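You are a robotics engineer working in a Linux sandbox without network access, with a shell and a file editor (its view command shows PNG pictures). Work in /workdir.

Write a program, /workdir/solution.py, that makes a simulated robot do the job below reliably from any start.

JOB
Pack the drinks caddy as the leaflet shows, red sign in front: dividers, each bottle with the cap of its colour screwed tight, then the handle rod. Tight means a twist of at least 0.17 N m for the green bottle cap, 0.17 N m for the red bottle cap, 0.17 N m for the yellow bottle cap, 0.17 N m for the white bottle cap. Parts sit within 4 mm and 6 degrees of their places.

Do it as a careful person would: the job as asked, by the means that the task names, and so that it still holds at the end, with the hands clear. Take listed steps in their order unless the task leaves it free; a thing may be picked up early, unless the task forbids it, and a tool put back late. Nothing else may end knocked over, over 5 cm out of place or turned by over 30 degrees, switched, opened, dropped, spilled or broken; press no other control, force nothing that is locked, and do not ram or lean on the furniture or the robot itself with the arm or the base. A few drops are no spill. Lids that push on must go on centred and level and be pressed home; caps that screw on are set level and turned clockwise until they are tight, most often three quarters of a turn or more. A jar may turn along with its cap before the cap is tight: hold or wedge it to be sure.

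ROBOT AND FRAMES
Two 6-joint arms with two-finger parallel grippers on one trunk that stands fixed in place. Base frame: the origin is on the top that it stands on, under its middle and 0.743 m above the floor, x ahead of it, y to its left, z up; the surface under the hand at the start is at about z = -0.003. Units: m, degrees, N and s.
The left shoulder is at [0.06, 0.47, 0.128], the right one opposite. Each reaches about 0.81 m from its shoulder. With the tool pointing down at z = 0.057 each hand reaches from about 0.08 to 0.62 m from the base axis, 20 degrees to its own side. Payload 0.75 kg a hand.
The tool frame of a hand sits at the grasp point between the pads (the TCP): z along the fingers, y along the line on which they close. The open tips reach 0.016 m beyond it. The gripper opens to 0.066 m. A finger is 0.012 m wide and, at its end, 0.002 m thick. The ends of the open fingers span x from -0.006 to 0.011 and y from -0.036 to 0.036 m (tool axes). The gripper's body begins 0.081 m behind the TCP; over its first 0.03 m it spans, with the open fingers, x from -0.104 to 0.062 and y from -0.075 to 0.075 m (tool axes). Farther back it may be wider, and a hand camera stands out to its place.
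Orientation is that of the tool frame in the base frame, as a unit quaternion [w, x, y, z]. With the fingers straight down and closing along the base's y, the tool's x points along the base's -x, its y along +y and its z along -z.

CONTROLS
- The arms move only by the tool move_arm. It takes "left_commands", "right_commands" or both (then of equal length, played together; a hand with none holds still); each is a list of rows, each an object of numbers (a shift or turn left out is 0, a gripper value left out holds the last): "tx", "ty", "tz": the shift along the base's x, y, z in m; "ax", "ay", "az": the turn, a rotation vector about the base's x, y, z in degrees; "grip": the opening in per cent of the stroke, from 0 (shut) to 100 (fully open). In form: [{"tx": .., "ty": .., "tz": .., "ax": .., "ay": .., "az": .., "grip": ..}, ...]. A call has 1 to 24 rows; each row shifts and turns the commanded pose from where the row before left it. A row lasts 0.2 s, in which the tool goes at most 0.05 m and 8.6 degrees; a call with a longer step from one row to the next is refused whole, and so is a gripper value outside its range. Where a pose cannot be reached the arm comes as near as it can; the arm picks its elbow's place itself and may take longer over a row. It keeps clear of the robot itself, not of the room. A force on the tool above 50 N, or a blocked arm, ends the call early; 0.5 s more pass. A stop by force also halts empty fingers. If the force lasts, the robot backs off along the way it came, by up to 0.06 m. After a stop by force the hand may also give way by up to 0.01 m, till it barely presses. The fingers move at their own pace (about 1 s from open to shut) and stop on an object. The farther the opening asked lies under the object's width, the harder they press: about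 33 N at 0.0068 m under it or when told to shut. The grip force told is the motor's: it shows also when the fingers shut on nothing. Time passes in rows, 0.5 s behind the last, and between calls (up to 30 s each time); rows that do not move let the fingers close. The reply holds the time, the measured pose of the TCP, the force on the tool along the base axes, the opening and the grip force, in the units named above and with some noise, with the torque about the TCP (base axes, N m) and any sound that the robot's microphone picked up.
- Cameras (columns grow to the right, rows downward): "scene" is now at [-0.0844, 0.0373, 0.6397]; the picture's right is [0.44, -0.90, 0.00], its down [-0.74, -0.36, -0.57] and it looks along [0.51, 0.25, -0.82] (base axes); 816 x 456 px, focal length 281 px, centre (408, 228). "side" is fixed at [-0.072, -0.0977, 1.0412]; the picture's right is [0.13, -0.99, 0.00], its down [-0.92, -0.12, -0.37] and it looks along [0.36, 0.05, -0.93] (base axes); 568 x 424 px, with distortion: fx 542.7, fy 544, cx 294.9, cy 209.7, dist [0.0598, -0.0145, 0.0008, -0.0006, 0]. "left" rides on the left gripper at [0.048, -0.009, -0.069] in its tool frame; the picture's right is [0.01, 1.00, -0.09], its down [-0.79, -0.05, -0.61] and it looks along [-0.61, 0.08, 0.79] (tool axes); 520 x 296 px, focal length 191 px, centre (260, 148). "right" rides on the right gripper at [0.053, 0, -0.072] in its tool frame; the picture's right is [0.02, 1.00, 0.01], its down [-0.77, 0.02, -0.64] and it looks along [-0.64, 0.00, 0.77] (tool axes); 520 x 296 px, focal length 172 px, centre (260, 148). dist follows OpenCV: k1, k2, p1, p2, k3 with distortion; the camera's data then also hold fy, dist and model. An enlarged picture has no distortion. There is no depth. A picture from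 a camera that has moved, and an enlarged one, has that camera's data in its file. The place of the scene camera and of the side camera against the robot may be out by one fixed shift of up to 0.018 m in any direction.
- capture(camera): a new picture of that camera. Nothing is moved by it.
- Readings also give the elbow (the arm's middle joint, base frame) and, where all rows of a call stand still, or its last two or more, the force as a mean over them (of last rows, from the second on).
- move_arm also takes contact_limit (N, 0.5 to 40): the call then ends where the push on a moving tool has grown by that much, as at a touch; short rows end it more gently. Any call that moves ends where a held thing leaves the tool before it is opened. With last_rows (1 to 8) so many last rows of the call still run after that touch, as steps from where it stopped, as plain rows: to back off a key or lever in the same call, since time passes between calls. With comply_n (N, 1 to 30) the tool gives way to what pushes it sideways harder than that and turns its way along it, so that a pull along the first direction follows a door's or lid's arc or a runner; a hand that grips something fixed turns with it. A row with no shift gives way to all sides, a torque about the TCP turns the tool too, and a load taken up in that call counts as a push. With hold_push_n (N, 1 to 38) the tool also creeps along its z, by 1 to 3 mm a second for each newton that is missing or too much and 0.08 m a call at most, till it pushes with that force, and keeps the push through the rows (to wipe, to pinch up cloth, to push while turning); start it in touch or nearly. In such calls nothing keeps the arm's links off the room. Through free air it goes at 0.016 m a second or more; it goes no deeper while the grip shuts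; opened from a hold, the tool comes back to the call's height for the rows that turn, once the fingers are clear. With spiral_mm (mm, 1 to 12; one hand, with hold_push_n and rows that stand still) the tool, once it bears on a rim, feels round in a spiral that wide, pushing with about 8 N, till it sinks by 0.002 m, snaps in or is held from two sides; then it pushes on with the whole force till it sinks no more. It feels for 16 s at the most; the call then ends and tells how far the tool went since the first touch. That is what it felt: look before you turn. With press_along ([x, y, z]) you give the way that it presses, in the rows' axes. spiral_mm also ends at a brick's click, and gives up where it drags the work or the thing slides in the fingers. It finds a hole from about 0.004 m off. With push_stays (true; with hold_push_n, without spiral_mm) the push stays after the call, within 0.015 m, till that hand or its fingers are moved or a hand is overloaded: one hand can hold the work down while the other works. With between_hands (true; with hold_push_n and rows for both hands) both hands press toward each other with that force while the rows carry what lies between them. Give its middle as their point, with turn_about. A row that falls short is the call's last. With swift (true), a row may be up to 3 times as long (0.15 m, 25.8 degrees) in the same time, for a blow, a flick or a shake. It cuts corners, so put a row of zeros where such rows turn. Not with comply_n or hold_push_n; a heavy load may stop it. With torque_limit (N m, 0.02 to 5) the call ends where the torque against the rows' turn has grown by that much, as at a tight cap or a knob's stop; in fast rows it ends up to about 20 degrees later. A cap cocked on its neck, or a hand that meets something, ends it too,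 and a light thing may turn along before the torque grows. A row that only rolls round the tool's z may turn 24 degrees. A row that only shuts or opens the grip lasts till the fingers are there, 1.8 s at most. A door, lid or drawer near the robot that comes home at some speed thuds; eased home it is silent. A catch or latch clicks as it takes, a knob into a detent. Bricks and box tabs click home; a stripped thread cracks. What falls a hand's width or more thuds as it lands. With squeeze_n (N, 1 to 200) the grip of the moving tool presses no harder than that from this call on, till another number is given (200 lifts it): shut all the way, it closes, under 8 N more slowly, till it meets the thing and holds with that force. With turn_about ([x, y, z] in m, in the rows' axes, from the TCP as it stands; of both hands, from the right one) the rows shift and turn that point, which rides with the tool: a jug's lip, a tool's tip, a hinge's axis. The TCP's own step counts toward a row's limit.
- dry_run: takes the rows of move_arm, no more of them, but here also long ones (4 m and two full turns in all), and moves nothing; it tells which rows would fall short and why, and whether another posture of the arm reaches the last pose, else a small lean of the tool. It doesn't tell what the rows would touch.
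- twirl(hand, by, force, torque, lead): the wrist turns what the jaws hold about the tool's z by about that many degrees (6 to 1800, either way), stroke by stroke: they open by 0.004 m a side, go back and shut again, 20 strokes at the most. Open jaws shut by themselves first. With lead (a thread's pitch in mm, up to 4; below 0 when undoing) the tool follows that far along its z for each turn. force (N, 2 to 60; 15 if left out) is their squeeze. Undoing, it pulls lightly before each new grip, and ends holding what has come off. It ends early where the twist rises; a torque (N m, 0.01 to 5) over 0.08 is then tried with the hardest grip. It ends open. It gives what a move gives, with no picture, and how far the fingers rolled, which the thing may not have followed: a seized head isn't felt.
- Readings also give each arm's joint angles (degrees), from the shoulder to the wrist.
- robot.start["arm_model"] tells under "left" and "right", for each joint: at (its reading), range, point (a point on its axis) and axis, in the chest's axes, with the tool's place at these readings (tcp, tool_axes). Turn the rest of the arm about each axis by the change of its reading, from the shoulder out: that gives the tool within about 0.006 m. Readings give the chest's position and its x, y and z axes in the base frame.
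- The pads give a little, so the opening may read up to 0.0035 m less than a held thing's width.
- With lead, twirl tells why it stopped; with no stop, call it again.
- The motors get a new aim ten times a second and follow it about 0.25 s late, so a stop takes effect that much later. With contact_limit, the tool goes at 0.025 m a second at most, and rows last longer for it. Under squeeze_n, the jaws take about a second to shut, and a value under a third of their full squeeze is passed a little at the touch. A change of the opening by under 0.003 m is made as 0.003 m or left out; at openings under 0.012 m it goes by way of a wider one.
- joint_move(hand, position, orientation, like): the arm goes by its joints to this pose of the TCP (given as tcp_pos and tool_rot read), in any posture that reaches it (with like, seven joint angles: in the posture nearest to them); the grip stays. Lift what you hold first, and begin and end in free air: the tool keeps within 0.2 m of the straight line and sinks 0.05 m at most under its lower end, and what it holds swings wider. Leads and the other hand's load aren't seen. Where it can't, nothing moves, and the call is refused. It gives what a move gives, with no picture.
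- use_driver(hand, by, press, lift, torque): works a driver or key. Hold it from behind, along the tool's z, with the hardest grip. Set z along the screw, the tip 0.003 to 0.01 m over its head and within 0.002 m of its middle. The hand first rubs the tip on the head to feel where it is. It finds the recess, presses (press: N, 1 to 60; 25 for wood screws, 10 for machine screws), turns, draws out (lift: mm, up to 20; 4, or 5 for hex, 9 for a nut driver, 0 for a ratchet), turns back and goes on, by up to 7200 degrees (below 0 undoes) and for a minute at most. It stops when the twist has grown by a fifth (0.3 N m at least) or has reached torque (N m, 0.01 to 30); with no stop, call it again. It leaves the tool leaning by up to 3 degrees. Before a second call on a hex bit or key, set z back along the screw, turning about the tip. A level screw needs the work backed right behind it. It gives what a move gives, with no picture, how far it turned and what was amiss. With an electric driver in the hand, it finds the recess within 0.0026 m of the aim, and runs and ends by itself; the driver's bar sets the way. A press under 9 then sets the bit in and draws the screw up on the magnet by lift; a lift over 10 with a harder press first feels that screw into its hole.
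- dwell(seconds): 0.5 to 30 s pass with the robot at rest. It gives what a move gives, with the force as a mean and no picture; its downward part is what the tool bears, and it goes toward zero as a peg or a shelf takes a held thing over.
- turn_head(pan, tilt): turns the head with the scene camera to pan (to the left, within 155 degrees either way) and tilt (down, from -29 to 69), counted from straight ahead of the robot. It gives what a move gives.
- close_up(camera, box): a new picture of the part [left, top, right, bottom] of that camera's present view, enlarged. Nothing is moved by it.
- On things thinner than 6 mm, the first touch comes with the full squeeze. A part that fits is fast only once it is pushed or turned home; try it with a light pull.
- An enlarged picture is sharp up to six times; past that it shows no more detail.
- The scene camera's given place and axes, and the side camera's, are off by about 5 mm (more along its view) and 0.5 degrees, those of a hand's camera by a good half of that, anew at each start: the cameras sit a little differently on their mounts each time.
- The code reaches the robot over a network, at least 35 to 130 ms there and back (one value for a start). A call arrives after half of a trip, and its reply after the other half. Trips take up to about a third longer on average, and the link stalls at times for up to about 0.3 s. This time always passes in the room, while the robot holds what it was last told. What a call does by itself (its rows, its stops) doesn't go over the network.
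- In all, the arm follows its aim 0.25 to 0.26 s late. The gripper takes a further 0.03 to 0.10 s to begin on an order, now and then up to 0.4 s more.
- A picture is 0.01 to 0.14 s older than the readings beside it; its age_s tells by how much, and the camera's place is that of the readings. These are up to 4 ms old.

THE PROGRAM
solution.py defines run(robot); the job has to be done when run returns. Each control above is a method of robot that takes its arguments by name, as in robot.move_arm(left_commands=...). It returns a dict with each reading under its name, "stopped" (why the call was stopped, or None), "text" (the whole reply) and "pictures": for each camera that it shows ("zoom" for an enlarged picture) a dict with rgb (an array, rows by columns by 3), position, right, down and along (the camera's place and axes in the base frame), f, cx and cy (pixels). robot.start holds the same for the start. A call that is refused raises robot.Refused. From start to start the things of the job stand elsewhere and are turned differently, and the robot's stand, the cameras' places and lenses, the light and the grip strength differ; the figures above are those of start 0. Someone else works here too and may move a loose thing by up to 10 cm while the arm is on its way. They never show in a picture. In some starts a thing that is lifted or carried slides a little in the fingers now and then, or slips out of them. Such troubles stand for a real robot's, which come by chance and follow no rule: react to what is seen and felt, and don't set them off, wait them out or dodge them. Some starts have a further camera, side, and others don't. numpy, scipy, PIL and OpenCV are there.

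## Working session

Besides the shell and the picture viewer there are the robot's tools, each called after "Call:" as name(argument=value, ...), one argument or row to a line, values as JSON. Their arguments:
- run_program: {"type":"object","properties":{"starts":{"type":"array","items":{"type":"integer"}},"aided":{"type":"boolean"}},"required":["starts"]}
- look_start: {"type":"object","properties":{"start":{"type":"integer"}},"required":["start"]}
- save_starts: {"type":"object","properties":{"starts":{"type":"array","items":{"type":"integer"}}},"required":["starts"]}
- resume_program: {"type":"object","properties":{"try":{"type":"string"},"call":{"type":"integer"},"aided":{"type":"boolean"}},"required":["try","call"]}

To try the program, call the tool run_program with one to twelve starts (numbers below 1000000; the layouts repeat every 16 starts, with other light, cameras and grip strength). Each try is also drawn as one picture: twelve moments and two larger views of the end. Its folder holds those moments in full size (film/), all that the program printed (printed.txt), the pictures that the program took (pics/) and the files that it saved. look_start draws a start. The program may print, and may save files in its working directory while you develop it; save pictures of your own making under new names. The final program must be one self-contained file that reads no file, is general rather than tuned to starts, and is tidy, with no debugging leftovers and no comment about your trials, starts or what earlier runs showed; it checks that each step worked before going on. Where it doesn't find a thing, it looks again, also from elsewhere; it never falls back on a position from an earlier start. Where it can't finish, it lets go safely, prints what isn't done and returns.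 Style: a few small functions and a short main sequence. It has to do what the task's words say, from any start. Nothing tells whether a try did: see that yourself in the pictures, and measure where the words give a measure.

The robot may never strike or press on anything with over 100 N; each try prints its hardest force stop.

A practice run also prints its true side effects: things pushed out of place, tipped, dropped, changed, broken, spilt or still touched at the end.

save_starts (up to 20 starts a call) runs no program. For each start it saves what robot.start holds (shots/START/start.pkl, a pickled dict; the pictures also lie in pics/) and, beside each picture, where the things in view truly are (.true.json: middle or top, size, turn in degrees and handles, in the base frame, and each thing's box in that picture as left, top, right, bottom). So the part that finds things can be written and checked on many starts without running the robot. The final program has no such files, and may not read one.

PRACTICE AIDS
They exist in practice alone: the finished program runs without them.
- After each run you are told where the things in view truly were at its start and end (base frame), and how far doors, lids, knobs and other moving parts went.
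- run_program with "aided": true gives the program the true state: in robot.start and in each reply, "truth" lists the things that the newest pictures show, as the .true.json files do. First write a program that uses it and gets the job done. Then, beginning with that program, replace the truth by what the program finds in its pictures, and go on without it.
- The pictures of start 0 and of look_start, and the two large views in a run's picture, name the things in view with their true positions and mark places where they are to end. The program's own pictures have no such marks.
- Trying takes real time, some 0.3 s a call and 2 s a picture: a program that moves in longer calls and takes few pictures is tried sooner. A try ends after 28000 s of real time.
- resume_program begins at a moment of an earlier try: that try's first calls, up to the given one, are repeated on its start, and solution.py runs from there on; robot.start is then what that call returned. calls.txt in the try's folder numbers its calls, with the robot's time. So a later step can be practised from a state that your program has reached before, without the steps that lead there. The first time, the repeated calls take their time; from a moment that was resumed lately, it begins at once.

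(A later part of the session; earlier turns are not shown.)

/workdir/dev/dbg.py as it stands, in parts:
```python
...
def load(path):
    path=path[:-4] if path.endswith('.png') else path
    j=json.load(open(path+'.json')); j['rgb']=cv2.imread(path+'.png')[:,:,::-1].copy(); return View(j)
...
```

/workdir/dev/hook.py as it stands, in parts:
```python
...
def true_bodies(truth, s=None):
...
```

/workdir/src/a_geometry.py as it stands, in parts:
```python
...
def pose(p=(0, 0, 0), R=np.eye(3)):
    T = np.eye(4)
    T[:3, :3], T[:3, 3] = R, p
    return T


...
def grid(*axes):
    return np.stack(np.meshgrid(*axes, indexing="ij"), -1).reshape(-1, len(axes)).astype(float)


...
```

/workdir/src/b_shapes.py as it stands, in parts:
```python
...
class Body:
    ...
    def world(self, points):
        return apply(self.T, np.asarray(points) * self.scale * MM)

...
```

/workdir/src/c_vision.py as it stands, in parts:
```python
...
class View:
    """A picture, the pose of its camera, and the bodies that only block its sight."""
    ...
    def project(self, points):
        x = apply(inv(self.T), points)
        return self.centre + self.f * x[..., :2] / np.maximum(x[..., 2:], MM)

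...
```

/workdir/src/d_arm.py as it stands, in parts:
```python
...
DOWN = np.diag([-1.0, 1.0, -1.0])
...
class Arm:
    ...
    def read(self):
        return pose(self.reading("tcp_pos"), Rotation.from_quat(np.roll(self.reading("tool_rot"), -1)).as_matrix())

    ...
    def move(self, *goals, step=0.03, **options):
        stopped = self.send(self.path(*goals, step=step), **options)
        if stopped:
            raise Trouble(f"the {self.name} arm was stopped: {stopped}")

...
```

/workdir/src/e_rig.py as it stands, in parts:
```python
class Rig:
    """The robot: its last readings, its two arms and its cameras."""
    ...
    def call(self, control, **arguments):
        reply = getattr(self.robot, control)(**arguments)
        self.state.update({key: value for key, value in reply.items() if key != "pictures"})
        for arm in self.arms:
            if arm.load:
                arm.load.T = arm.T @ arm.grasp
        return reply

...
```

```bash
cd /workdir && cat src/c_vision.py src/d_arm.py src/e_rig.py dev/hook.py dev/build.sh
```

```text
# ---------------------------------------------------------------- fitting shapes to pictures

class View:
    """A picture, the pose of its camera, and the bodies that only block its sight."""

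    def __init__(self, picture):
        U, _, Vt = np.linalg.svd(np.c_[picture["right"], picture["down"], picture["along"]])
        self.told = self.T = pose(picture["position"], U @ Vt)
        self.f, self.centre = picture["f"], np.array([picture["cx"], picture["cy"]]) - 0.5
        self.rgb = np.asarray(picture["rgb"], np.uint8)
        self.size = np.array(self.rgb.shape[1::-1])
        self.log = np.log(cv2.GaussianBlur(self.rgb.astype(np.float32), (0, 0), 0.7) + 25)
        self.blockers, self.distances = [], None

    def project(self, points):
        x = apply(inv(self.T), points)
        return self.centre + self.f * x[..., :2] / np.maximum(x[..., 2:], MM)

    def pixel(self, point):
        """The size of a pixel at this point, in metres."""
        return norm(point - self.T[:3, 3]) / self.f

    def visible(self, body, others=(), points=None):
        """Indices of the body's edge samples (or of the given points) that can be seen."""
        eye = self.T[:3, 3]
        if points is None:
            index, points = body.shape.outline(body.local(eye)), body.shape.points
        else:
            index = np.arange(len(points))
        X = body.world(points[index])
        uv = self.project(X)
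        ok = ((X - eye) @ self.T[:3, 2] > 0.02) & (uv > 3).all(1) & (uv < self.size - 4).all(1)
        for other in dict.fromkeys([*self.blockers, body, *others]):
            index, X = index[ok], X[ok]
            ok = ~other.shape.hides(other.local(eye), other.local(X))
        return index[ok]

    def trace(self, body, index):
        """Place, pixel, image direction and weight (by image length) of edge samples."""
        shape = body.shape
        X = body.world(shape.points[index])
        uv = self.project(X)
        along = (self.project(body.world(shape.points[index] + 0.01 * shape.tangents[index])) - uv) * 100
        size = norm(along, axis=1) + 1e-9
        return X, uv, along / size[:, None], np.minimum(size * shape.lengths[index], 6) / 6

    def nearest_edges(self, uv, along, sigma):
        """The offset across each sample to the likeliest picture edge, and a weight from 0 to 1."""
        reach = int(2.5 * sigma + 3)
        steps = np.arange(-reach, reach + 1.0)
        lines = uv[:, None] + steps[:, None] * (along[:, ::-1] * (-1, 1))[:, None]
        profile = np.mean([cv2.remap(self.log, (lines + a * along[:, None]).astype(np.float32), None,
                                     cv2.INTER_LINEAR, borderMode=cv2.BORDER_REPLICATE)
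                           for a in (-1.5, 0, 1.5)], axis=0)
        slope = norm(profile[:, 2:] - profile[:, :-2], axis=2)
        a, b, c = slope[:, :-2], slope[:, 1:-1], slope[:, 2:]
        peak = (b > a) & (b >= c)
        offset = peak * (steps[2:-2] + 0.5 * (c - a) / np.maximum(2 * b - a - c, 1e-6))
        weight = peak * b ** 2 / (b ** 2 + 0.1 ** 2) * (0.5 + 0.5 * b / (slope.max(1, keepdims=True) + 1e-6))
        weight = weight * np.exp(-0.5 * (offset / sigma) ** 2)
        best = np.arange(len(uv)), weight.argmax(1)
        return offset[best], weight[best]

    def closeness(self, tolerance):
        """For each of 8 edge directions, a map of how near such an edge is, less the local mean."""
        if self.distances is None:
            smooth = cv2.GaussianBlur(self.log, (0, 0), 0.8)
            gx, gy = (cv2.Sobel(smooth, cv2.CV_32F, *d) for d in ((1, 0), (0, 1)))
            strongest = (gx ** 2 + gy ** 2).argmax(2)[..., None]
            gx, gy = (np.take_along_axis(g, strongest, 2)[..., 0] for g in (gx, gy))
            edges = cv2.Canny(np.int16(gx * 500), np.int16(gy * 500), 45, 100, L2gradient=True) > 0
            angle = np.degrees(np.arctan2(gy, gx)) + 90
            self.distances = [cv2.distanceTransform(np.uint8(~edges | (abs(wrap(angle - 22.5 * k, 180)) > 20)),
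                                                    cv2.DIST_L2, 3) for k in range(8)]
        maps = [np.exp(-0.5 * np.minimum(d / tolerance, 9) ** 2) for d in self.distances]
        return np.array([m - 0.7 * cv2.blur(m, (int(8 * tolerance) | 1,) * 2) for m in maps])


def fit(views, bodies, free, others=(), sigmas=(4, 2.5, 1.5, 1, 1), scale_sd=0.0):
    """Move the free views and bodies till the bodies' edges lie on those in the pictures.

    free maps each to six standard deviations (mm, degrees; base axes) of its present pose.
    Returns the share of each body's visible edges that the pictures show.
    """
    things, start, scale = list(free), [t.T for t in free], bodies[0].scale
    sd = np.r_[np.ravel([np.multiply(free[t], [MM] * 3 + [1] * 3) for t in things]), scale_sd] + 1e-9
    for sigma in sigmas:
        seen = [(v, b, v.visible(b, [*bodies, *others])) for v in views for b in bodies]
        for _ in range(2):
            moved = np.r_[np.ravel([gap(T, t.T) for t, T in zip(things, start)]), bodies[0].scale / scale - 1]
            A, y, tally = np.eye(len(sd)), -moved / sd, {b: np.array([0, 3.0]) for b in bodies}
            for view, body, index in (s for s in seen if len(s[2])):
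                X, uv, along, length = view.trace(body, index)
                offset, weight = view.nearest_edges(uv, along, sigma)
                tally[body] += weight @ length, length.sum()
                across, depth = along[:, ::-1] * (-1, 1), (X - view.T[:3, 3]) @ view.T[:3, 2]
                g = np.c_[across * view.f, -((uv - view.centre) * across).sum(1)] @ view.T[:3, :3].T / depth[:, None]
                J = np.zeros((len(X), len(sd)))
                J[:, -1] = (g * (X - body.T[:3, 3])).sum(1)
                for thing, sign in ((body, 1), (view, -1)):
                    if thing in free:
                        k = 6 * things.index(thing)
                        J[:, k:k + 6] = sign * np.c_[g, np.radians(np.cross(X - thing.T[:3, 3], g))]
                J, weight = J * sd, weight * length / (2 * sigma ** 2)
                A, y = A + J.T @ (J * weight[:, None]), y + J.T @ (weight * offset)
            step = sd * np.linalg.solve(A, y)
            for k, thing in enumerate(things):
                thing.T = nudged(thing.T, step[6 * k:6 * k + 3], step[6 * k + 3:6 * k + 6])
            for body in bodies:
                body.scale *= 1 + step[-1]
    return {b: found / total for b, (found, total) in tally.items()}


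def match(view, bodies, motions, maps, others=()):
    """How well the bodies' edges meet the picture's after each of many small motions (4 x 4)."""
    traces = [view.trace(b, view.visible(b, [*bodies, *others])) for b in bodies]
    X, _, along, length = (np.concatenate(column) for column in zip(*traces))
    if len(X) < 8:
        return np.zeros(len(motions))
    pick = np.searchsorted(np.cumsum(length), np.linspace(0.001, 0.999, 160) * length.sum())
    direction = np.round(np.degrees(np.arctan2(along[pick, 1], along[pick, 0])) / 22.5).astype(int) % 8
    x = (inv(view.T) @ motions)[:, :3] @ np.c_[X[pick], np.ones(len(pick))].T
    u, v = (np.round(view.centre[k] + view.f * x[:, k] / np.maximum(x[:, 2], MM)).astype(int) for k in (0, 1))
    inside = (u >= 0) & (u < view.size[0]) & (v >= 0) & (v < view.size[1])
    return (maps[direction, v * inside, u * inside] * inside).mean(1)


def shifts(offsets):
    motions = np.tile(np.eye(4), (len(offsets), 1, 1))
    motions[:, :3, 3] = offsets
    return motions


def peaks(scores, places, apart, count):
    """Indices of the best scores whose places lie apart from each other."""
    scores, found = np.array(scores, float), []
    while len(found) < count and np.isfinite(scores).any():
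        found.append(scores.argmax())
        scores[norm(places - places[found[-1]], axis=1) < apart] = -np.inf
    return found


def best_fit(thing, starts, sd, views, bodies, others=()):
    """Fit one view or body from several starting poses, keep the best, and return its share."""
    results = []
    for T in starts:
        thing.T = T
        share = fit(views, bodies, {thing: sd}, others, (4, 2.5, 1.5, 1))
        results.append((np.mean(list(share.values())), thing.T))
    share, thing.T = max(results, key=lambda r: r[0])
    return share


def register(view, bodies, sd, others=()):
    """Correct the camera's pose from bodies whose places are known; sd in mm and degrees."""
    middle = np.mean([b.world(b.shape.corners.mean(0)) for b in bodies], axis=0)
    pixel, start = view.pixel(middle), view.T
    reach = 2.5 * np.hypot(sd[0] * MM, np.radians(sd[1]) * pixel * view.f)
    step = max(2.5 * pixel, reach / 14)
    offsets = grid(span(reach, step), span(reach, step), (0,)) @ start[:3, :3].T
    scores = match(view, bodies, shifts(offsets), view.closeness(step / pixel), others)
    starts = [start] + [nudged(start, -offsets[k]) for k in peaks(scores, offsets, 2.5 * step, 2)]
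    return best_fit(view, starts, [sd[0]] * 3 + [sd[1]] * 3, [view], bodies, others)


# ---------------------------------------------------------------- arms

DOWN = np.diag([-1.0, 1.0, -1.0])
STROKE = 66.0
UPPER_ARM, FOREARM, HAND = 0.306, 0.3, 0.2


class Arm:
    """One arm. Poses are true ones: the readings plus the error that the hand camera last showed."""

    def __init__(self, rig, name):
        self.rig, self.name, self.side = rig, name, 1 if name == "left" else -1
        self.shoulder = np.add(rig.state["arm_model"][name]["point"][1], rig.state["chest position"])
        self.error = np.zeros(3), np.zeros(3)
        self.mount = inv(self.read()) @ View(rig.state["pictures"][name]).T
        self.load, self.grasp = None, None

    def reading(self, key):
        return np.array(self.rig.state[f"{self.name}_{key}"])

    def read(self):
        return pose(self.reading("tcp_pos"), Rotation.from_quat(np.roll(self.reading("tool_rot"), -1)).as_matrix())

    @property
    def T(self):
        return nudged(self.read(), *self.error)

    @property
    def opening(self):
        return float(self.reading("grip_width")) / MM

    def body(self, margin=2.0):
        return Body(self.name, hand_shape(self.opening, margin), self.T)

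    def joints(self, T):
        """Stretch (0 to 1), then forearm roll, wrist pitch and wrist roll in degrees, for a tool pose."""
        wrist = T[:3, 3] - HAND * T[:3, 2] - self.shoulder
        reach = norm(wrist)
        across = unit([-wrist[1], wrist[0], 0])
        bend = np.arccos(np.clip((FOREARM ** 2 + reach ** 2 - UPPER_ARM ** 2) / (2 * FOREARM * reach), -1, 1))
        forearm, z = rot(np.degrees(bend) * across) @ unit(wrist), T[:3, 2]
        x = np.cross(unit(np.cross(forearm, z)), z)
        angles = (np.arctan2(z @ across, z @ np.cross(across, forearm)), np.arccos(forearm @ z),
                  np.arctan2(np.cross(x, T[:3, 0]) @ z, x @ T[:3, 0]))
        return reach / (UPPER_ARM + FOREARM), *np.degrees(angles)

    def slack(self, T):
        """How far a pose is inside the arm's range: below 0 out of reach, 1 or more at ease."""
        stretch, twist, pitch, roll = self.joints(T)
        return min((0.99 - stretch) / 0.06, (stretch - 0.25) / 0.1, (110 - abs(twist)) / 30,
                   (122 - pitch) / 10, (pitch - 15) / 20, (168 - abs(roll)) / 20)

    def send(self, rows, **options):
        """Play rows of (shift, turn) or (shift, turn, opening in mm); returns why it stopped, or None."""
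        rows = [dict(zip(("tx", "ty", "tz", "ax", "ay", "az", "grip"),
                         map(float, [*row[0], *row[1], *(min(100, 100 * g / STROKE) for g in row[2:])])))
                for row in rows]
        for k in range(0, len(rows), 24):
            stopped = self.rig.call("move_arm", **{f"{self.name}_commands": rows[k:k + 24]}, **options)["stopped"]
            if stopped:
                return stopped
        return None

    def path(self, *goals, step=0.03):
        """Rows along straight lines through the goals, with the wrist rolling within its range."""
        poses = [self.T]
        for goal in goals:
            start = poses[-1]
            roll = self.joints(goal)[3] - self.joints(start)[3]
            shift, turn = gap(start, goal @ pose(R=rot(0, 0, -roll)))
            n = int(max(norm(shift) / step, (norm(turn) + abs(roll)) / 8)) + 1
            poses += [nudged(start, t * shift, t * turn) @ pose(R=rot(0, 0, t * roll))
                      for t in np.arange(1, n + 1) / n]
        return [gap(a, b) for a, b in zip(poses, poses[1:])]

    def move(self, *goals, step=0.03, **options):
        stopped = self.send(self.path(*goals, step=step), **options)
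        if stopped:
            raise Trouble(f"the {self.name} arm was stopped: {stopped}")

    def settle(self, goal, within=0.5, tries=10):
        """Work the soft joints onto a goal (within mm)."""
        for _ in range(tries):
            shift, turn = gap(self.T, goal)
            if norm(shift) < within * MM and norm(turn) < 0.6 * within:
                return
            self.move(goal)

    def grip(self, opening, **options):
        self.send([((0, 0, 0), (0, 0, 0), opening)], **options)


class Rig:
    """The robot: its last readings, its two arms and its cameras."""

    def __init__(self, robot):
        self.robot, self.state = robot, dict(robot.start)
        self.left, self.right = self.arms = [Arm(self, name) for name in ("left", "right")]
        self.head_error = np.zeros(3), np.zeros(3)

    def call(self, control, **arguments):
        reply = getattr(self.robot, control)(**arguments)
        self.state.update({key: value for key, value in reply.items() if key != "pictures"})
        for arm in self.arms:
            if arm.load:
                arm.load.T = arm.T @ arm.grasp
        return reply

    def picture(self, camera, T, points):
        """A picture from a camera at pose T, enlarged to the given points if there are any."""
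        if points is None:
            return View(self.call("capture", camera=camera)["pictures"][camera])
        whole = View(self.robot.start["pictures"][camera])
        whole.T = T
        uv = np.clip(whole.project(points), 0, whole.size)
        half = np.clip(max(np.ptp(uv, axis=0) / whole.size) / 2, 1 / 12, 1 / 2) * whole.size
        middle = np.clip((uv.min(0) + uv.max(0)) / 2, half, whole.size - half)
        box = [int(v) for v in (*(middle - half), *(middle + half))]
        return View(self.call("close_up", camera=camera, box=box)["pictures"]["zoom"])

    def hand_view(self, arm, points=None):
        view = self.picture(arm.name, arm.T @ arm.mount, points)
        view.T, view.blockers = arm.T @ arm.mount, [a.body(2 if a is arm else 5) for a in self.arms]
        return view

    def calibrate(self, arm):
        """Find where the hand camera truly sits, from the open fingertips in its picture."""
        tips = Body("fingertips", fingertip_shape(arm.opening), arm.T)
        view = self.hand_view(arm, tips.world(grid((-12, 20), (-50, 50), (-10, 20))))
        view.blockers = []
        offsets = grid(*[span(9 * MM, 1.5 * MM)] * 3)
        scores = match(view, [tips], shifts(offsets), view.closeness(4))
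        starts = [nudged(view.T, -offsets[k]) for k in peaks(scores, offsets, 4 * MM, 4)]
        share = best_fit(view, starts, [3, 3, 3, 0.05, 0.05, 0.05], [view], [tips])
        arm.mount = inv(tips.T) @ view.T
        return share

    def orient(self, arm, bodies, others=(), points=None, sd=(6, 3)):
        """Look at known bodies with the hand camera, and correct the hand's pose by them."""
        view = self.hand_view(arm, points)
        share = register(view, bodies, sd, others)
        arm.error = gap(arm.read(), view.T @ inv(arm.mount))
        return view, share




# ---- development only
import pickle, time, os
np.set_printoptions(precision=2, suppress=True, linewidth=170)
_n = [0]
def show(tag, view, bodies, others=()):
    k = 1.5 if view.size[0] < 600 else 1.0
    im = cv2.resize(view.rgb[:, :, ::-1].copy(), None, fx=k, fy=k, interpolation=cv2.INTER_CUBIC)
    for n, b in enumerate(bodies):
        for p in view.project(b.world(b.shape.points[view.visible(b, [*bodies, *others])])):
            cv2.circle(im, tuple(np.int32(((p + 0.5) * k - 0.5) * 16)), 11, [(255, 0, 0), (0, 255, 0), (255, 0, 255), (255, 255, 0)][n % 4], -1, cv2.LINE_AA, 4)
    _n[0] += 1
    cv2.putText(im, f'{_n[0]} {tag}', (5, 18), 0, 0.6, (0, 255, 255), 2)
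    cv2.imwrite(f'v{_n[0]:03d}_{tag}.jpg', im, [cv2.IMWRITE_JPEG_QUALITY, 88])
def G(A, B):
    s, t = gap(A, B); return f'{s*1000} {t}'
def TR(rig): return {t['name']: t for t in rig.state.get('truth', [])}
NAMES = {'caddy': ('drinks caddy', CADDY), 'long divider': ('long pale divider', LONG), 'short divider': ('short dark divider', SHORT), 'rod': ('handle rod', ROD),
         **{f'{c} cap': (f'{c} bottle cap', CAP) for c in ('green', 'red', 'yellow', 'white')},
         **{f'{c} bottle': (f'{n} bottle', BOTTLE) for c, n in (('green', 'cane juice'), ('red', 'rose drink'), ('yellow', 'turmeric drink'), ('white', 'coconut milk'))}}
def true_bodies(truth, s=None):
    T = {t['name']: t for t in truth}; out = {}
    s = s or T['drinks caddy']['size'][2] / 0.1953
    for n, (tn, sh) in NAMES.items():
        if tn in T:
            t = T[tn]; z = t['centre'][2] if n == 'rod' else t['foot_top_z'][0]
            out[n] = Body(n, sh, pose((*t['centre'][:2], z), rot(0, 0, t['yaw'])), s)
    return out
#!/bin/bash
cd /workdir
if [ -z "$1" ]; then cat src/*.py > solution.py; else cat src/*.py dev/hook.py dev/$1.py > solution.py; fi
python3 -m py_compile solution.py
```

```bash
cd /workdir && cat dev/e2.py; head -150 runs/008_start5/printed.txt
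```

```text
def aim(arm,eye,target,lift=-15,up=(0,0,1)):
    z=unit(np.array(target)-eye); x=unit(np.cross(up,z))
    return pose(eye,np.c_[x,np.cross(z,x),z]@rot(lift,0,0))@inv(arm.mount)
def run(robot):
    rig=Rig(robot); B=true_bodies(robot.start['truth']); c=B['caddy']; L,R=rig.arms
    L.move(pose((0.25,0.3,0.25),DOWN)); R.move(pose((0.25,-0.3,0.27),DOWN))
    for a in rig.arms: rig.calibrate(a)
    data=[]
    Z=(0,0,0)
    L.move(pose((0.06,0.2,0.2),DOWN)); L.move(pose((0.06,0.13,0.22),DOWN))
    a=R; a.move(pose((0.52,-0.47,0.15),rot(0,0,0)@DOWN)); a.move(pose((0.52,-0.47,0.13),rot(0,0,0)@DOWN))
    for ax in range(3):
        for sg in (1,-1):
            out=[]; p0=a.read()
            for i in range(14):
                d=np.zeros(3); d[ax]=sg*0.0007; a.send([(d,Z)]); out.append(gap(p0,a.read())[0]*1000)
            print('xyz'[ax],sg); print(np.array(out).T.round(1))
    out=[]; p0=a.read(); a.send([((0,0.008,0),Z)])
    for i in range(6): out.append(gap(p0,a.read())[0]*1000); rig.call('dwell',seconds=1)
    print('creep'); print(np.array(out).T.round(1))
    # dither
    for amp in (0.004,0.006):
      for d in ((0,0.01,0),(0,-0.01,0),(0.01,0,0),(-0.01,0,0),(0,0,0.01),(0,0,-0.01)):
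        pts=[np.array(d)*0]+[np.array(d)+np.array((1,1,1 if k%4<2 else -1))*amp*(1-k/8)*(-1)**k for k in range(8) for _ in (0,1)]+[np.array(d)]
        a.send([(q-p,Z) for p,q in zip(pts,pts[1:])]); print(amp,d,gap(p0,a.read())[0]*1000)
    R.move(pose((0.25,-0.3,0.27),DOWN)); L.move(pose((0.25,0.3,0.25),DOWN))
    c0=c.world((0,0,60))
    for a in rig.arms:
        s=a.side
        for eye in ((-0.05,s*0.06,0.28),(0,s*0.2,0.26),(0.0,s*0.27,0.13),(-0.12,s*0.17,0.2),(0.1,s*0.2,0.24),(-0.03,s*0.15,0.3)):
            T=aim(a,c0+eye,c0)
            if a.slack(T)<0: print('skip',eye); continue
            a.move(T); v,sh=rig.orient(a,[c]); v,sh=rig.orient(a,[c]); show('err',v,[c])
            print(a.name,round(sh,2),a.error[0]*1000,a.error[1],'tool',G(np.eye(4),inv(a.read())@a.T),a.reading('joint angles'))
            data.append((a.name,a.read(),a.T,a.reading('joint angles'),sh))
        a.move(pose((0.25,s*0.3,0.27),DOWN))
    pickle.dump((data,robot.start['arm_model']),open('data.pkl','wb'))
x 1
[[ 0.3  0.3  1.6  2.5  2.7  4.4  4.6  5.8  6.   6.   7.   8.4  8.9  9.3]
 [ 0.   0.   0.2  0.1  0.1  0.2  0.2  0.2  0.2  0.2  0.1  0.2  0.2  0. ]
 [-0.5 -1.6 -1.7 -1.7 -1.6 -1.3 -1.3 -1.2 -1.4 -1.4 -1.9 -2.1 -1.4 -1.7]]
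x -1
[[ 0.   0.   0.   0.2  0.2 -0.6 -1.3 -2.4 -3.4 -3.5 -4.2 -5.6 -5.7 -6.7]
 [ 0.   0.   0.   0.   0.   0.1 -0.1  0.   0.1  0.1  0.1 -0.1 -0.1  0. ]
 [ 0.   0.   0.   0.   0.  -1.7 -2.5 -3.5 -5.6 -5.7 -7.3 -7.9 -7.9 -8.3]]
y 1
[[ 0.   0.  -0.2 -0.2 -0.2 -0.3 -0.3 -0.1 -0.1 -0.3 -0.3 -0.3 -0.6 -0.6]
 [ 0.   0.1  1.3  1.4  2.4  3.9  3.9  5.1  5.5  7.1  7.1  7.5  7.6  9.3]
 [ 0.   0.  -0.1 -0.1 -0.3 -0.1 -0.1  0.1  0.6  0.5  0.5  0.5  0.3  0.2]]
y -1
[[ 0.   0.   0.   0.   0.   0.  -0.1 -0.1  0.   0.   0.   0.2  0.2  0. ]
 [ 0.   0.   0.   0.  -0.3 -0.3 -1.9 -2.2 -3.4 -3.6 -3.9 -5.6 -6.  -6.6]
 [ 0.  -0.1 -0.1  0.  -0.1 -0.1 -0.3 -0.3 -0.1 -0.1 -0.1 -0.1 -0.1 -0.2]]
z 1
[[ 0.  -0.2 -0.6 -0.6 -1.1 -1.1 -1.5 -2.  -1.8 -1.5 -1.5 -1.9 -1.9 -1.5]
 [-0.1 -0.5 -0.5 -0.5 -0.7 -0.7 -0.6 -0.6 -0.8 -0.6 -0.6 -0.6 -0.6 -0.7]
 [ 0.   0.1  0.1  0.1  0.8  0.8  0.9  1.5  2.5  3.6  3.6  3.9  4.9  6.3]]
z -1
[[ 0.   0.   0.   0.   0.3  1.3  1.3  2.1  2.3  2.4  2.5  2.6  2.6  2.7]
 [ 0.   0.   0.   0.   0.1  0.1  0.1  0.1  0.2  0.2  0.   0.   0.   0.2]
 [ 0.   0.   0.   0.  -0.2 -0.1 -0.1  0.  -0.5 -0.7 -1.6 -1.9 -2.  -2.5]]
creep
[[-0.4 -0.4 -0.4 -0.4 -0.4 -0.4]
 [ 5.9  6.   6.   6.   6.   6. ]
 [ 0.   0.   0.   0.   0.   0. ]]
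0.004 (0, 0.01, 0) [-3.1 16.5 -3.4]
0.004 (0, -0.01, 0) [-2.9  6.7 -2.6]
0.004 (0.01, 0, 0) [8.  7.6 5. ]
0.004 (-0.01, 0, 0) [-2.   6.7 -1.9]
0.004 (0, 0, 0.01) [-1.5  6.5  9.1]
0.004 (0, 0, -0.01) [-2.3  6.6  1.1]
0.006 (0, 0.01, 0) [-3.  16.5  0.2]
0.006 (0, -0.01, 0) [-2.3  6.7 -0.8]
0.006 (0.01, 0, 0) [7.2 5.9 2.9]
0.006 (-0.01, 0, 0) [-1.9  7.8 -1. ]
0.006 (0, 0, 0.01) [-1.9  7.6  8.4]
0.006 (0, 0, -0.01) [-0.9  8.1  0.7]
skip (-0.05, 0.06, 0.28)
left 0.61 [ 6.1  -1.13 -2.21] [ 1.85 -2.84 -2.81] tool [-0.19  6.17  2.31] [-1.88  2.01  3.43] [ 64.2   0.6   0.   86.2   7.8  79.7 -29.4]
left 0.69 [-4.76  0.2  -7.19] [ 2.16 -3.25 -2.64] tool [ 5.2  -4.56  5.16] [-0.46  2.31  4.08] [ 51.5 -16.    0.  131.5  48.2  38.6 -71.2]
left 0.66 [ 0.75 -3.78 -0.13] [ 0.93 -3.42 -2.25] tool [-3.04 -1.63  1.72] [-1.9  -1.28  3.52] [ 85.2  -5.2   0.  103.7 -16.6  58.8  37.1]
left 0.6 [-0.72  0.39 -6.09] [ 2.03 -3.14 -1.35] tool [ 2.16 -0.56  5.73] [-1.36  3.27  1.8 ] [ 51.6   9.6   0.   77.9  19.5  85.8 -64.8]
left 0.63 [ 1.81 -3.32 -2.4 ] [ 1.72 -3.3  -0.92] tool [-3.18  1.28  2.88] [-3.37  1.17  1.41] [71.  12.5  0.  62.5  2.3 96.7 -9.1]
right 0.68 [ 2.95  3.58 -2.59] [-0.61 -3.55  4.14] tool [-4.69 -0.24  2.5 ] [ 3.18 -1.35 -4.27] [69.8 13.9  0.  67.3  6.5 97.6 20.7]
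right 0.72 [ 3.78  0.98 -5.02] [-1.46 -4.22  4.16] tool [ 0.41 -4.63  4.34] [ 2.8   2.19 -4.97] [ 54.9 -11.2   0.   98.9  19.   83.1 -34.2]
right 0.71 [-2.25 -1.26 -9.59] [-2.5  -4.26  4.41] tool [8.19 0.77 5.56] [-0.31  3.46 -5.64] [ 30.7 -26.7   0.  139.8  55.8  61.2 -85.2]
right 0.49 [ 5.16 16.36 -5.63] [-4.16 -4.01  3.57] tool [-10.42   5.1   13.84] [ 3.03  1.29 -5.94] [ 83.5 -22.9   0.  121.4 -13.7  51.5  38.2]
right 0.74 [ 1.6  -0.17 -6.89] [-1.42 -3.94  4.1 ] tool [ 3.71 -2.75  5.36] [ 1.06  3.74 -4.38] [ 39.1  -2.6   0.   93.7  29.1  92.9 -73.1]
right 0.71 [ 5.08  2.26 -2.2 ] [-1.04 -4.5   3.38] tool [-2.98 -4.66  2.26] [ 3.84  0.41 -4.23] [ 65.1  -4.4   0.   85.5   9.4  88.9 -10. ]
```

```bash
cd /workdir && python3 - <<'E'
import json,glob,pickle,numpy as np
from PIL import Image
for f in sorted(glob.glob('runs/008_start5/pics/*.png'))[:8]:
    j=json.load(open(f[:-4]+'.json')) if glob.glob(f[:-4]+'.json') else None
    print(f,Image.open(f).size,j and {k:j[k] for k in j if k in('f','cx','cy','age_s')})
print(open('runs/008_start5/calls.txt').read()[:600])
import os
print(os.listdir('shots/0'),os.listdir('shots/0/pics'))
t=json.load(open(glob.glob('shots/0/pics/*scene.true.json')[0]))
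for x in (t if isinstance(t,list) else t['things']): print({k:v for k,v in x.items() if k!='box'})
d,m=pickle.load(open('runs/008_start5/data.pkl','rb'))
print(m['left'])
E
cat dev/mont.py; ls -la --time-style=full-iso runs/002_start1/printed.txt runs/003_start6/printed.txt runs/008_start5/pics | head -20
```

```text
runs/008_start5/pics/000_left.png (520, 296) {'f': 208.2, 'cx': 260.0, 'cy': 148.0, 'age_s': 0.048}
runs/008_start5/pics/000_right.png (520, 296) {'f': 185.5, 'cx': 260.0, 'cy': 148.0, 'age_s': 0.033}
runs/008_start5/pics/000_scene.png (816, 456) {'f': 366.3, 'cx': 408.0, 'cy': 228.0, 'age_s': 0.041}
runs/008_start5/pics/000_side.png (568, 424) {'f': 435.2, 'cx': 293.3, 'cy': 204.0, 'age_s': 0.103}
runs/008_start5/pics/003_zoom.png (520, 296) {'f': 359.7, 'cx': 231.5, 'cy': 171.3, 'age_s': 0.039}
runs/008_start5/pics/004_zoom.png (520, 296) {'f': 373.5, 'cx': 227.8, 'cy': 134.9, 'age_s': 0.025}
runs/008_start5/pics/139_left.png (520, 296) {'f': 208.2, 'cx': 260.0, 'cy': 148.0, 'age_s': 0.028}
runs/008_start5/pics/140_left.png (520, 296) {'f': 208.2, 'cx': 260.0, 'cy': 148.0, 'age_s': 0.026}
1 2.0 s move_arm
2 3.9 s move_arm
3 4.0 s close_up
4 4.3 s close_up
5 7.7 s move_arm
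6 9.0 s move_arm
7 12.1 s move_arm
8 12.9 s move_arm
9 13.8 s move_arm
10 14.6 s move_arm
11 15.4 s move_arm
12 16.3 s move_arm
13 17.1 s move_arm
14 17.9 s move_arm
15 18.8 s move_arm
16 19.6 s move_arm
17 20.4 s move_arm
18 21.3 s move_arm
19 22.1 s move_arm
20 23.0 s move_arm
21 23.8 s move_arm
22 24.6 s move_arm
23 25.5 s move_arm
24 26.3 s move_arm
25 27.2 s move_arm
26 28.0 s move_arm
27 28.9 s move_arm
28 29.7 s move_arm
29 30.5 s move_arm
30 31.4 s move_arm
31 32.2 s move_arm
32 33.1 s move_arm
33 33.9
['start.pkl', 'pics'] ['000_scene.png', '000_left.json', '000_left.png', '000_side.true.json', '000_scene.json', '000_scene.true.json', '000_right.true.json', '000_right.png', '000_left.true.json', '000_side.json', '000_right.json', '000_side.png']
{'name': 'drinks caddy', 'centre': [0.231, -0.067, 0.096], 'size': [0.141, 0.117, 0.198], 'yaw': -118.0, 'tilt': 0, 'foot_top_z': [-0.003, 0.195]}
{'name': 'long pale divider', 'centre': [0.345, 0.263, 0.04], 'size': [0.121, 0.005, 0.067], 'yaw': -127.0, 'tilt': 0, 'foot_top_z': [0.007, 0.074]}
{'name': 'short dark divider', 'centre': [0.341, 0.192, 0.04], 'size': [0.101, 0.005, 0.067], 'yaw': 177.0, 'tilt': 0, 'foot_top_z': [0.007, 0.074]}
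{'name': 'cane juice bottle', 'centre': [0.503, -0.119, 0.065], 'size': [0.051, 0.041, 0.126], 'yaw': 55.0, 'tilt': 0, 'foot_top_z': [0.002, 0.128]}
{'name': 'rose drink bottle', 'centre': [0.494, -0.048, 0.065], 'size': [0.051, 0.041, 0.126], 'yaw': -9.0, 'tilt': 0, 'foot_top_z': [0.002, 0.128]}
{'name': 'turmeric drink bottle', 'centre': [0.416, -0.023, 0.065], 'size': [0.051, 0.041, 0.126], 'yaw': -97.0, 'tilt': 0, 'foot_top_z': [0.002, 0.128]}
{'name': 'coconut milk bottle', 'centre': [0.413, -0.117, 0.065], 'size': [0.051, 0.041, 0.126], 'yaw': 61.0, 'tilt': 0, 'foot_top_z': [0.002, 0.128]}
{'name': 'handle rod', 'centre': [0.349, 0.334, 0.025], 'size': [0.17, 0.014, 0.014], 'yaw': 177.0, 'tilt': 0, 'foot_top_z': [0.018, 0.032]}
{'name': 'green bottle cap', 'centre': [0.314, 0.108, 0.016], 'size': [0.036, 0.036, 0.018], 'yaw': 149.0, 'tilt': 0, 'foot_top_z': [0.007, 0.025]}
{'name': 'red bottle cap', 'centre': [0.423, 0.136, 0.016], 'size': [0.036, 0.036, 0.018], 'yaw': 68.0, 'tilt': 0, 'foot_top_z': [0.007, 0.025]}
{'name': 'yellow bottle cap', 'centre': [0.364, 0.12, 0.016], 'size': [0.036, 0.036, 0.018], 'yaw': -163.0, 'tilt': 0, 'foot_top_z': [0.007, 0.025]}
{'name': 'white bottle cap', 'centre': [0.254, 0.117, 0.016], 'size': [0.036, 0.036, 0.018], 'yaw': 6.0, 'tilt': 0, 'foot_top_z': [0.007, 0.025]}
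{'name': 'divider board', 'centre': [0.343, 0.228, 0.01], 'size': [0.254, 0.294, 0.026], 'yaw': -3.0, 'tilt': 0, 'foot_top_z': [-0.003, 0.023]}
{'name': 'bottle tray', 'centre': [0.454, -0.08, 0.004], 'size': [0.17, 0.17, 0.014], 'yaw': -99.0, 'tilt': 0, 'foot_top_z': [-0.003, 0.011]}
{'name': 'packed snack box', 'centre': [0.689, 0.19, 0.228], 'size': [0.167, 0.115, 0.057], 'yaw': -88.0, 'tilt': 0, 'foot_top_z': [0.2, 0.257]}
{'name': 'packed snack box', 'centre': [0.699, 0.188, 0.171], 'size': [0.167, 0.115, 0.057], 'yaw': -90.0, 'tilt': 0, 'foot_top_z': [0.143, 0.2]}
{'at': [52.07, 17.05, 0.0, 65.62, -0.01, 98.26, 51.69], 'range': [[-175.0, 175.0], [-104.0, 70.0], [0.0, 0.0], [2.0, 178.0], [-175.0, 175.0], [-105.0, 126.0], [-175.0, 175.0]], 'point': [[0.06, 0.47, -0.048], [0.06, 0.47, 0.0], [0.06, 0.47, 0.0], [0.1491, 0.3557, 0.2694], [0.271, 0.1992, 0.2949], [0.332, 0.121, 0.3076], [0.3309, 0.1223, 0.2029]], 'axis': [[0.0, 0.0, -1.0], [0.7888, 0.6147, 0.0], [0.0, 0.0, 0.0], [0.7888, 0.6147, 0.0], [-0.6097, 0.7823, -0.1275], [0.7888, 0.6147, 0.0001], [0.0099, -0.0129, 0.9999]], 'slides': [False, False, False, False, False, False, False], 'tcp': [0.3301, 0.1236, 0.1079], 'tool_axes': [[-0.9999, 0.0057, 0.0092], [0.0058, 0.9999, 0.0128], [-0.0091, 0.0129, -0.9999]]}
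import sys,cv2,numpy as np
def mont(files,cols,out='w/m.png',scale=1.0):
    g=[cv2.imread(f) if isinstance(f,str) else f for f in files]
    if scale!=1: g=[cv2.resize(a,None,fx=scale,fy=scale,interpolation=cv2.INTER_AREA if scale<1 else cv2.INTER_CUBIC) for a in g]
    H=max(a.shape[0] for a in g); W=max(a.shape[1] for a in g)
    rows=(len(g)+cols-1)//cols
    im=np.zeros((rows*H,cols*W,3),np.uint8)
    for i,a in enumerate(g): im[i//cols*H:i//cols*H+a.shape[0],i%cols*W:i%cols*W+a.shape[1]]=a
    cv2.imwrite('/workdir/'+out,im)
if __name__=='__main__': mont(sys.argv[3:],int(sys.argv[1]),scale=float(sys.argv[2]))
-rw-r--r-- 1 agent agent 7606 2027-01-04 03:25:12.591625984 +0000 runs/002_start1/printed.txt

runs/008_start5/pics:
total 7800
drwxr-xr-x 2 agent agent   4096 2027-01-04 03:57:29.019340883 +0000 .
drwxr-xr-x 4 agent agent   4096 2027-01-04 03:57:40.143697166 +0000 ..
-rw-r--r-- 1 agent agent    196 1970-01-01 00:00:00.000000000 +0000 000_left.json
-rw-r--r-- 1 agent agent 246918 1970-01-01 00:00:00.000000000 +0000 000_left.png
-rw-r--r-- 1 agent agent    199 1970-01-01 00:00:00.000000000 +0000 000_right.json
-rw-r--r-- 1 agent agent 268232 1970-01-01 00:00:00.000000000 +0000 000_right.png
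-rw-r--r-- 1 agent agent    198 1970-01-01 00:00:00.000000000 +0000 000_scene.json
-rw-r--r-- 1 agent agent 569667 1970-01-01 00:00:00.000000000 +0000 000_scene.png
-rw-r--r-- 1 agent agent    273 1970-01-01 00:00:00.000000000 +0000 000_side.json
-rw-r--r-- 1 agent agent 344253 1970-01-01 00:00:00.000000000 +0000 000_side.png
-rw-r--r-- 1 agent agent    199 1970-01-01 00:00:00.000000000 +0000 003_zoom.json
-rw-r--r-- 1 agent agent 230839 1970-01-01 00:00:00.000000000 +0000 003_zoom.png
-rw-r--r-- 1 agent agent    199 1970-01-01 00:00:00.000000000 +0000 004_zoom.json
-rw-r--r-- 1 agent agent 248286 1970-01-01 00:00:00.000000000 +0000 004_zoom.png
-rw-r--r-- 1 agent agent    201 1970-01-01 00:00:00.000000000 +0000 139_left.json
-rw-r--r-- 1 agent agent 257862 1970-01-01 00:00:00.000000000 +0000 139_left.pngls: cannot access 'runs/003_start6/printed.txt': No such file or directory
```

```bash
cd /workdir && cat > dev/e3.py <<'E'
def run(robot):
    t0=time.time()
    rig=Rig(robot); B=true_bodies(robot.start['truth']); L,R=rig.arms
    L.move(pose((0.2,0.36,0.27),DOWN)); R.move(pose((0.2,-0.36,0.27),DOWN))
    rig.call('turn_head',pan=8,tilt=56)
    out={}
    r=rig.call('capture',camera='scene'); out['whole']=r['pictures']['scene']; out['truth']=r['truth']; H=View(out['whole']).T
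    def zoom(points):
        whole=View(out['whole']); uv = np.clip(whole.project(points), 0, whole.size)
        half = np.clip(max(np.ptp(uv, axis=0) / whole.size) / 2, 1 / 12, 1 / 2) * whole.size
        middle = np.clip((uv.min(0) + uv.max(0)) / 2, half, whole.size - half)
        box = [int(v) for v in (*(middle - half), *(middle + half))]
        return rig.call("close_up", camera='scene', box=box)["pictures"]["zoom"]
    out['zone']=zoom(np.array([(0.06,-0.2,0),(0.06,0.42,0),(0.54,-0.22,0.13),(0.52,0.42,0.05)]))
    c=true_bodies(out['truth'])['caddy']
    out['caddy']=zoom(c.world(grid((-85,85),(-72,72),(-10,205))))
    pickle.dump(out,open('survey.pkl','wb'))
    print('time',t0%10000,time.time()%10000,os.cpu_count())
E
dev/build.sh e3
```

```text
(no output)
```

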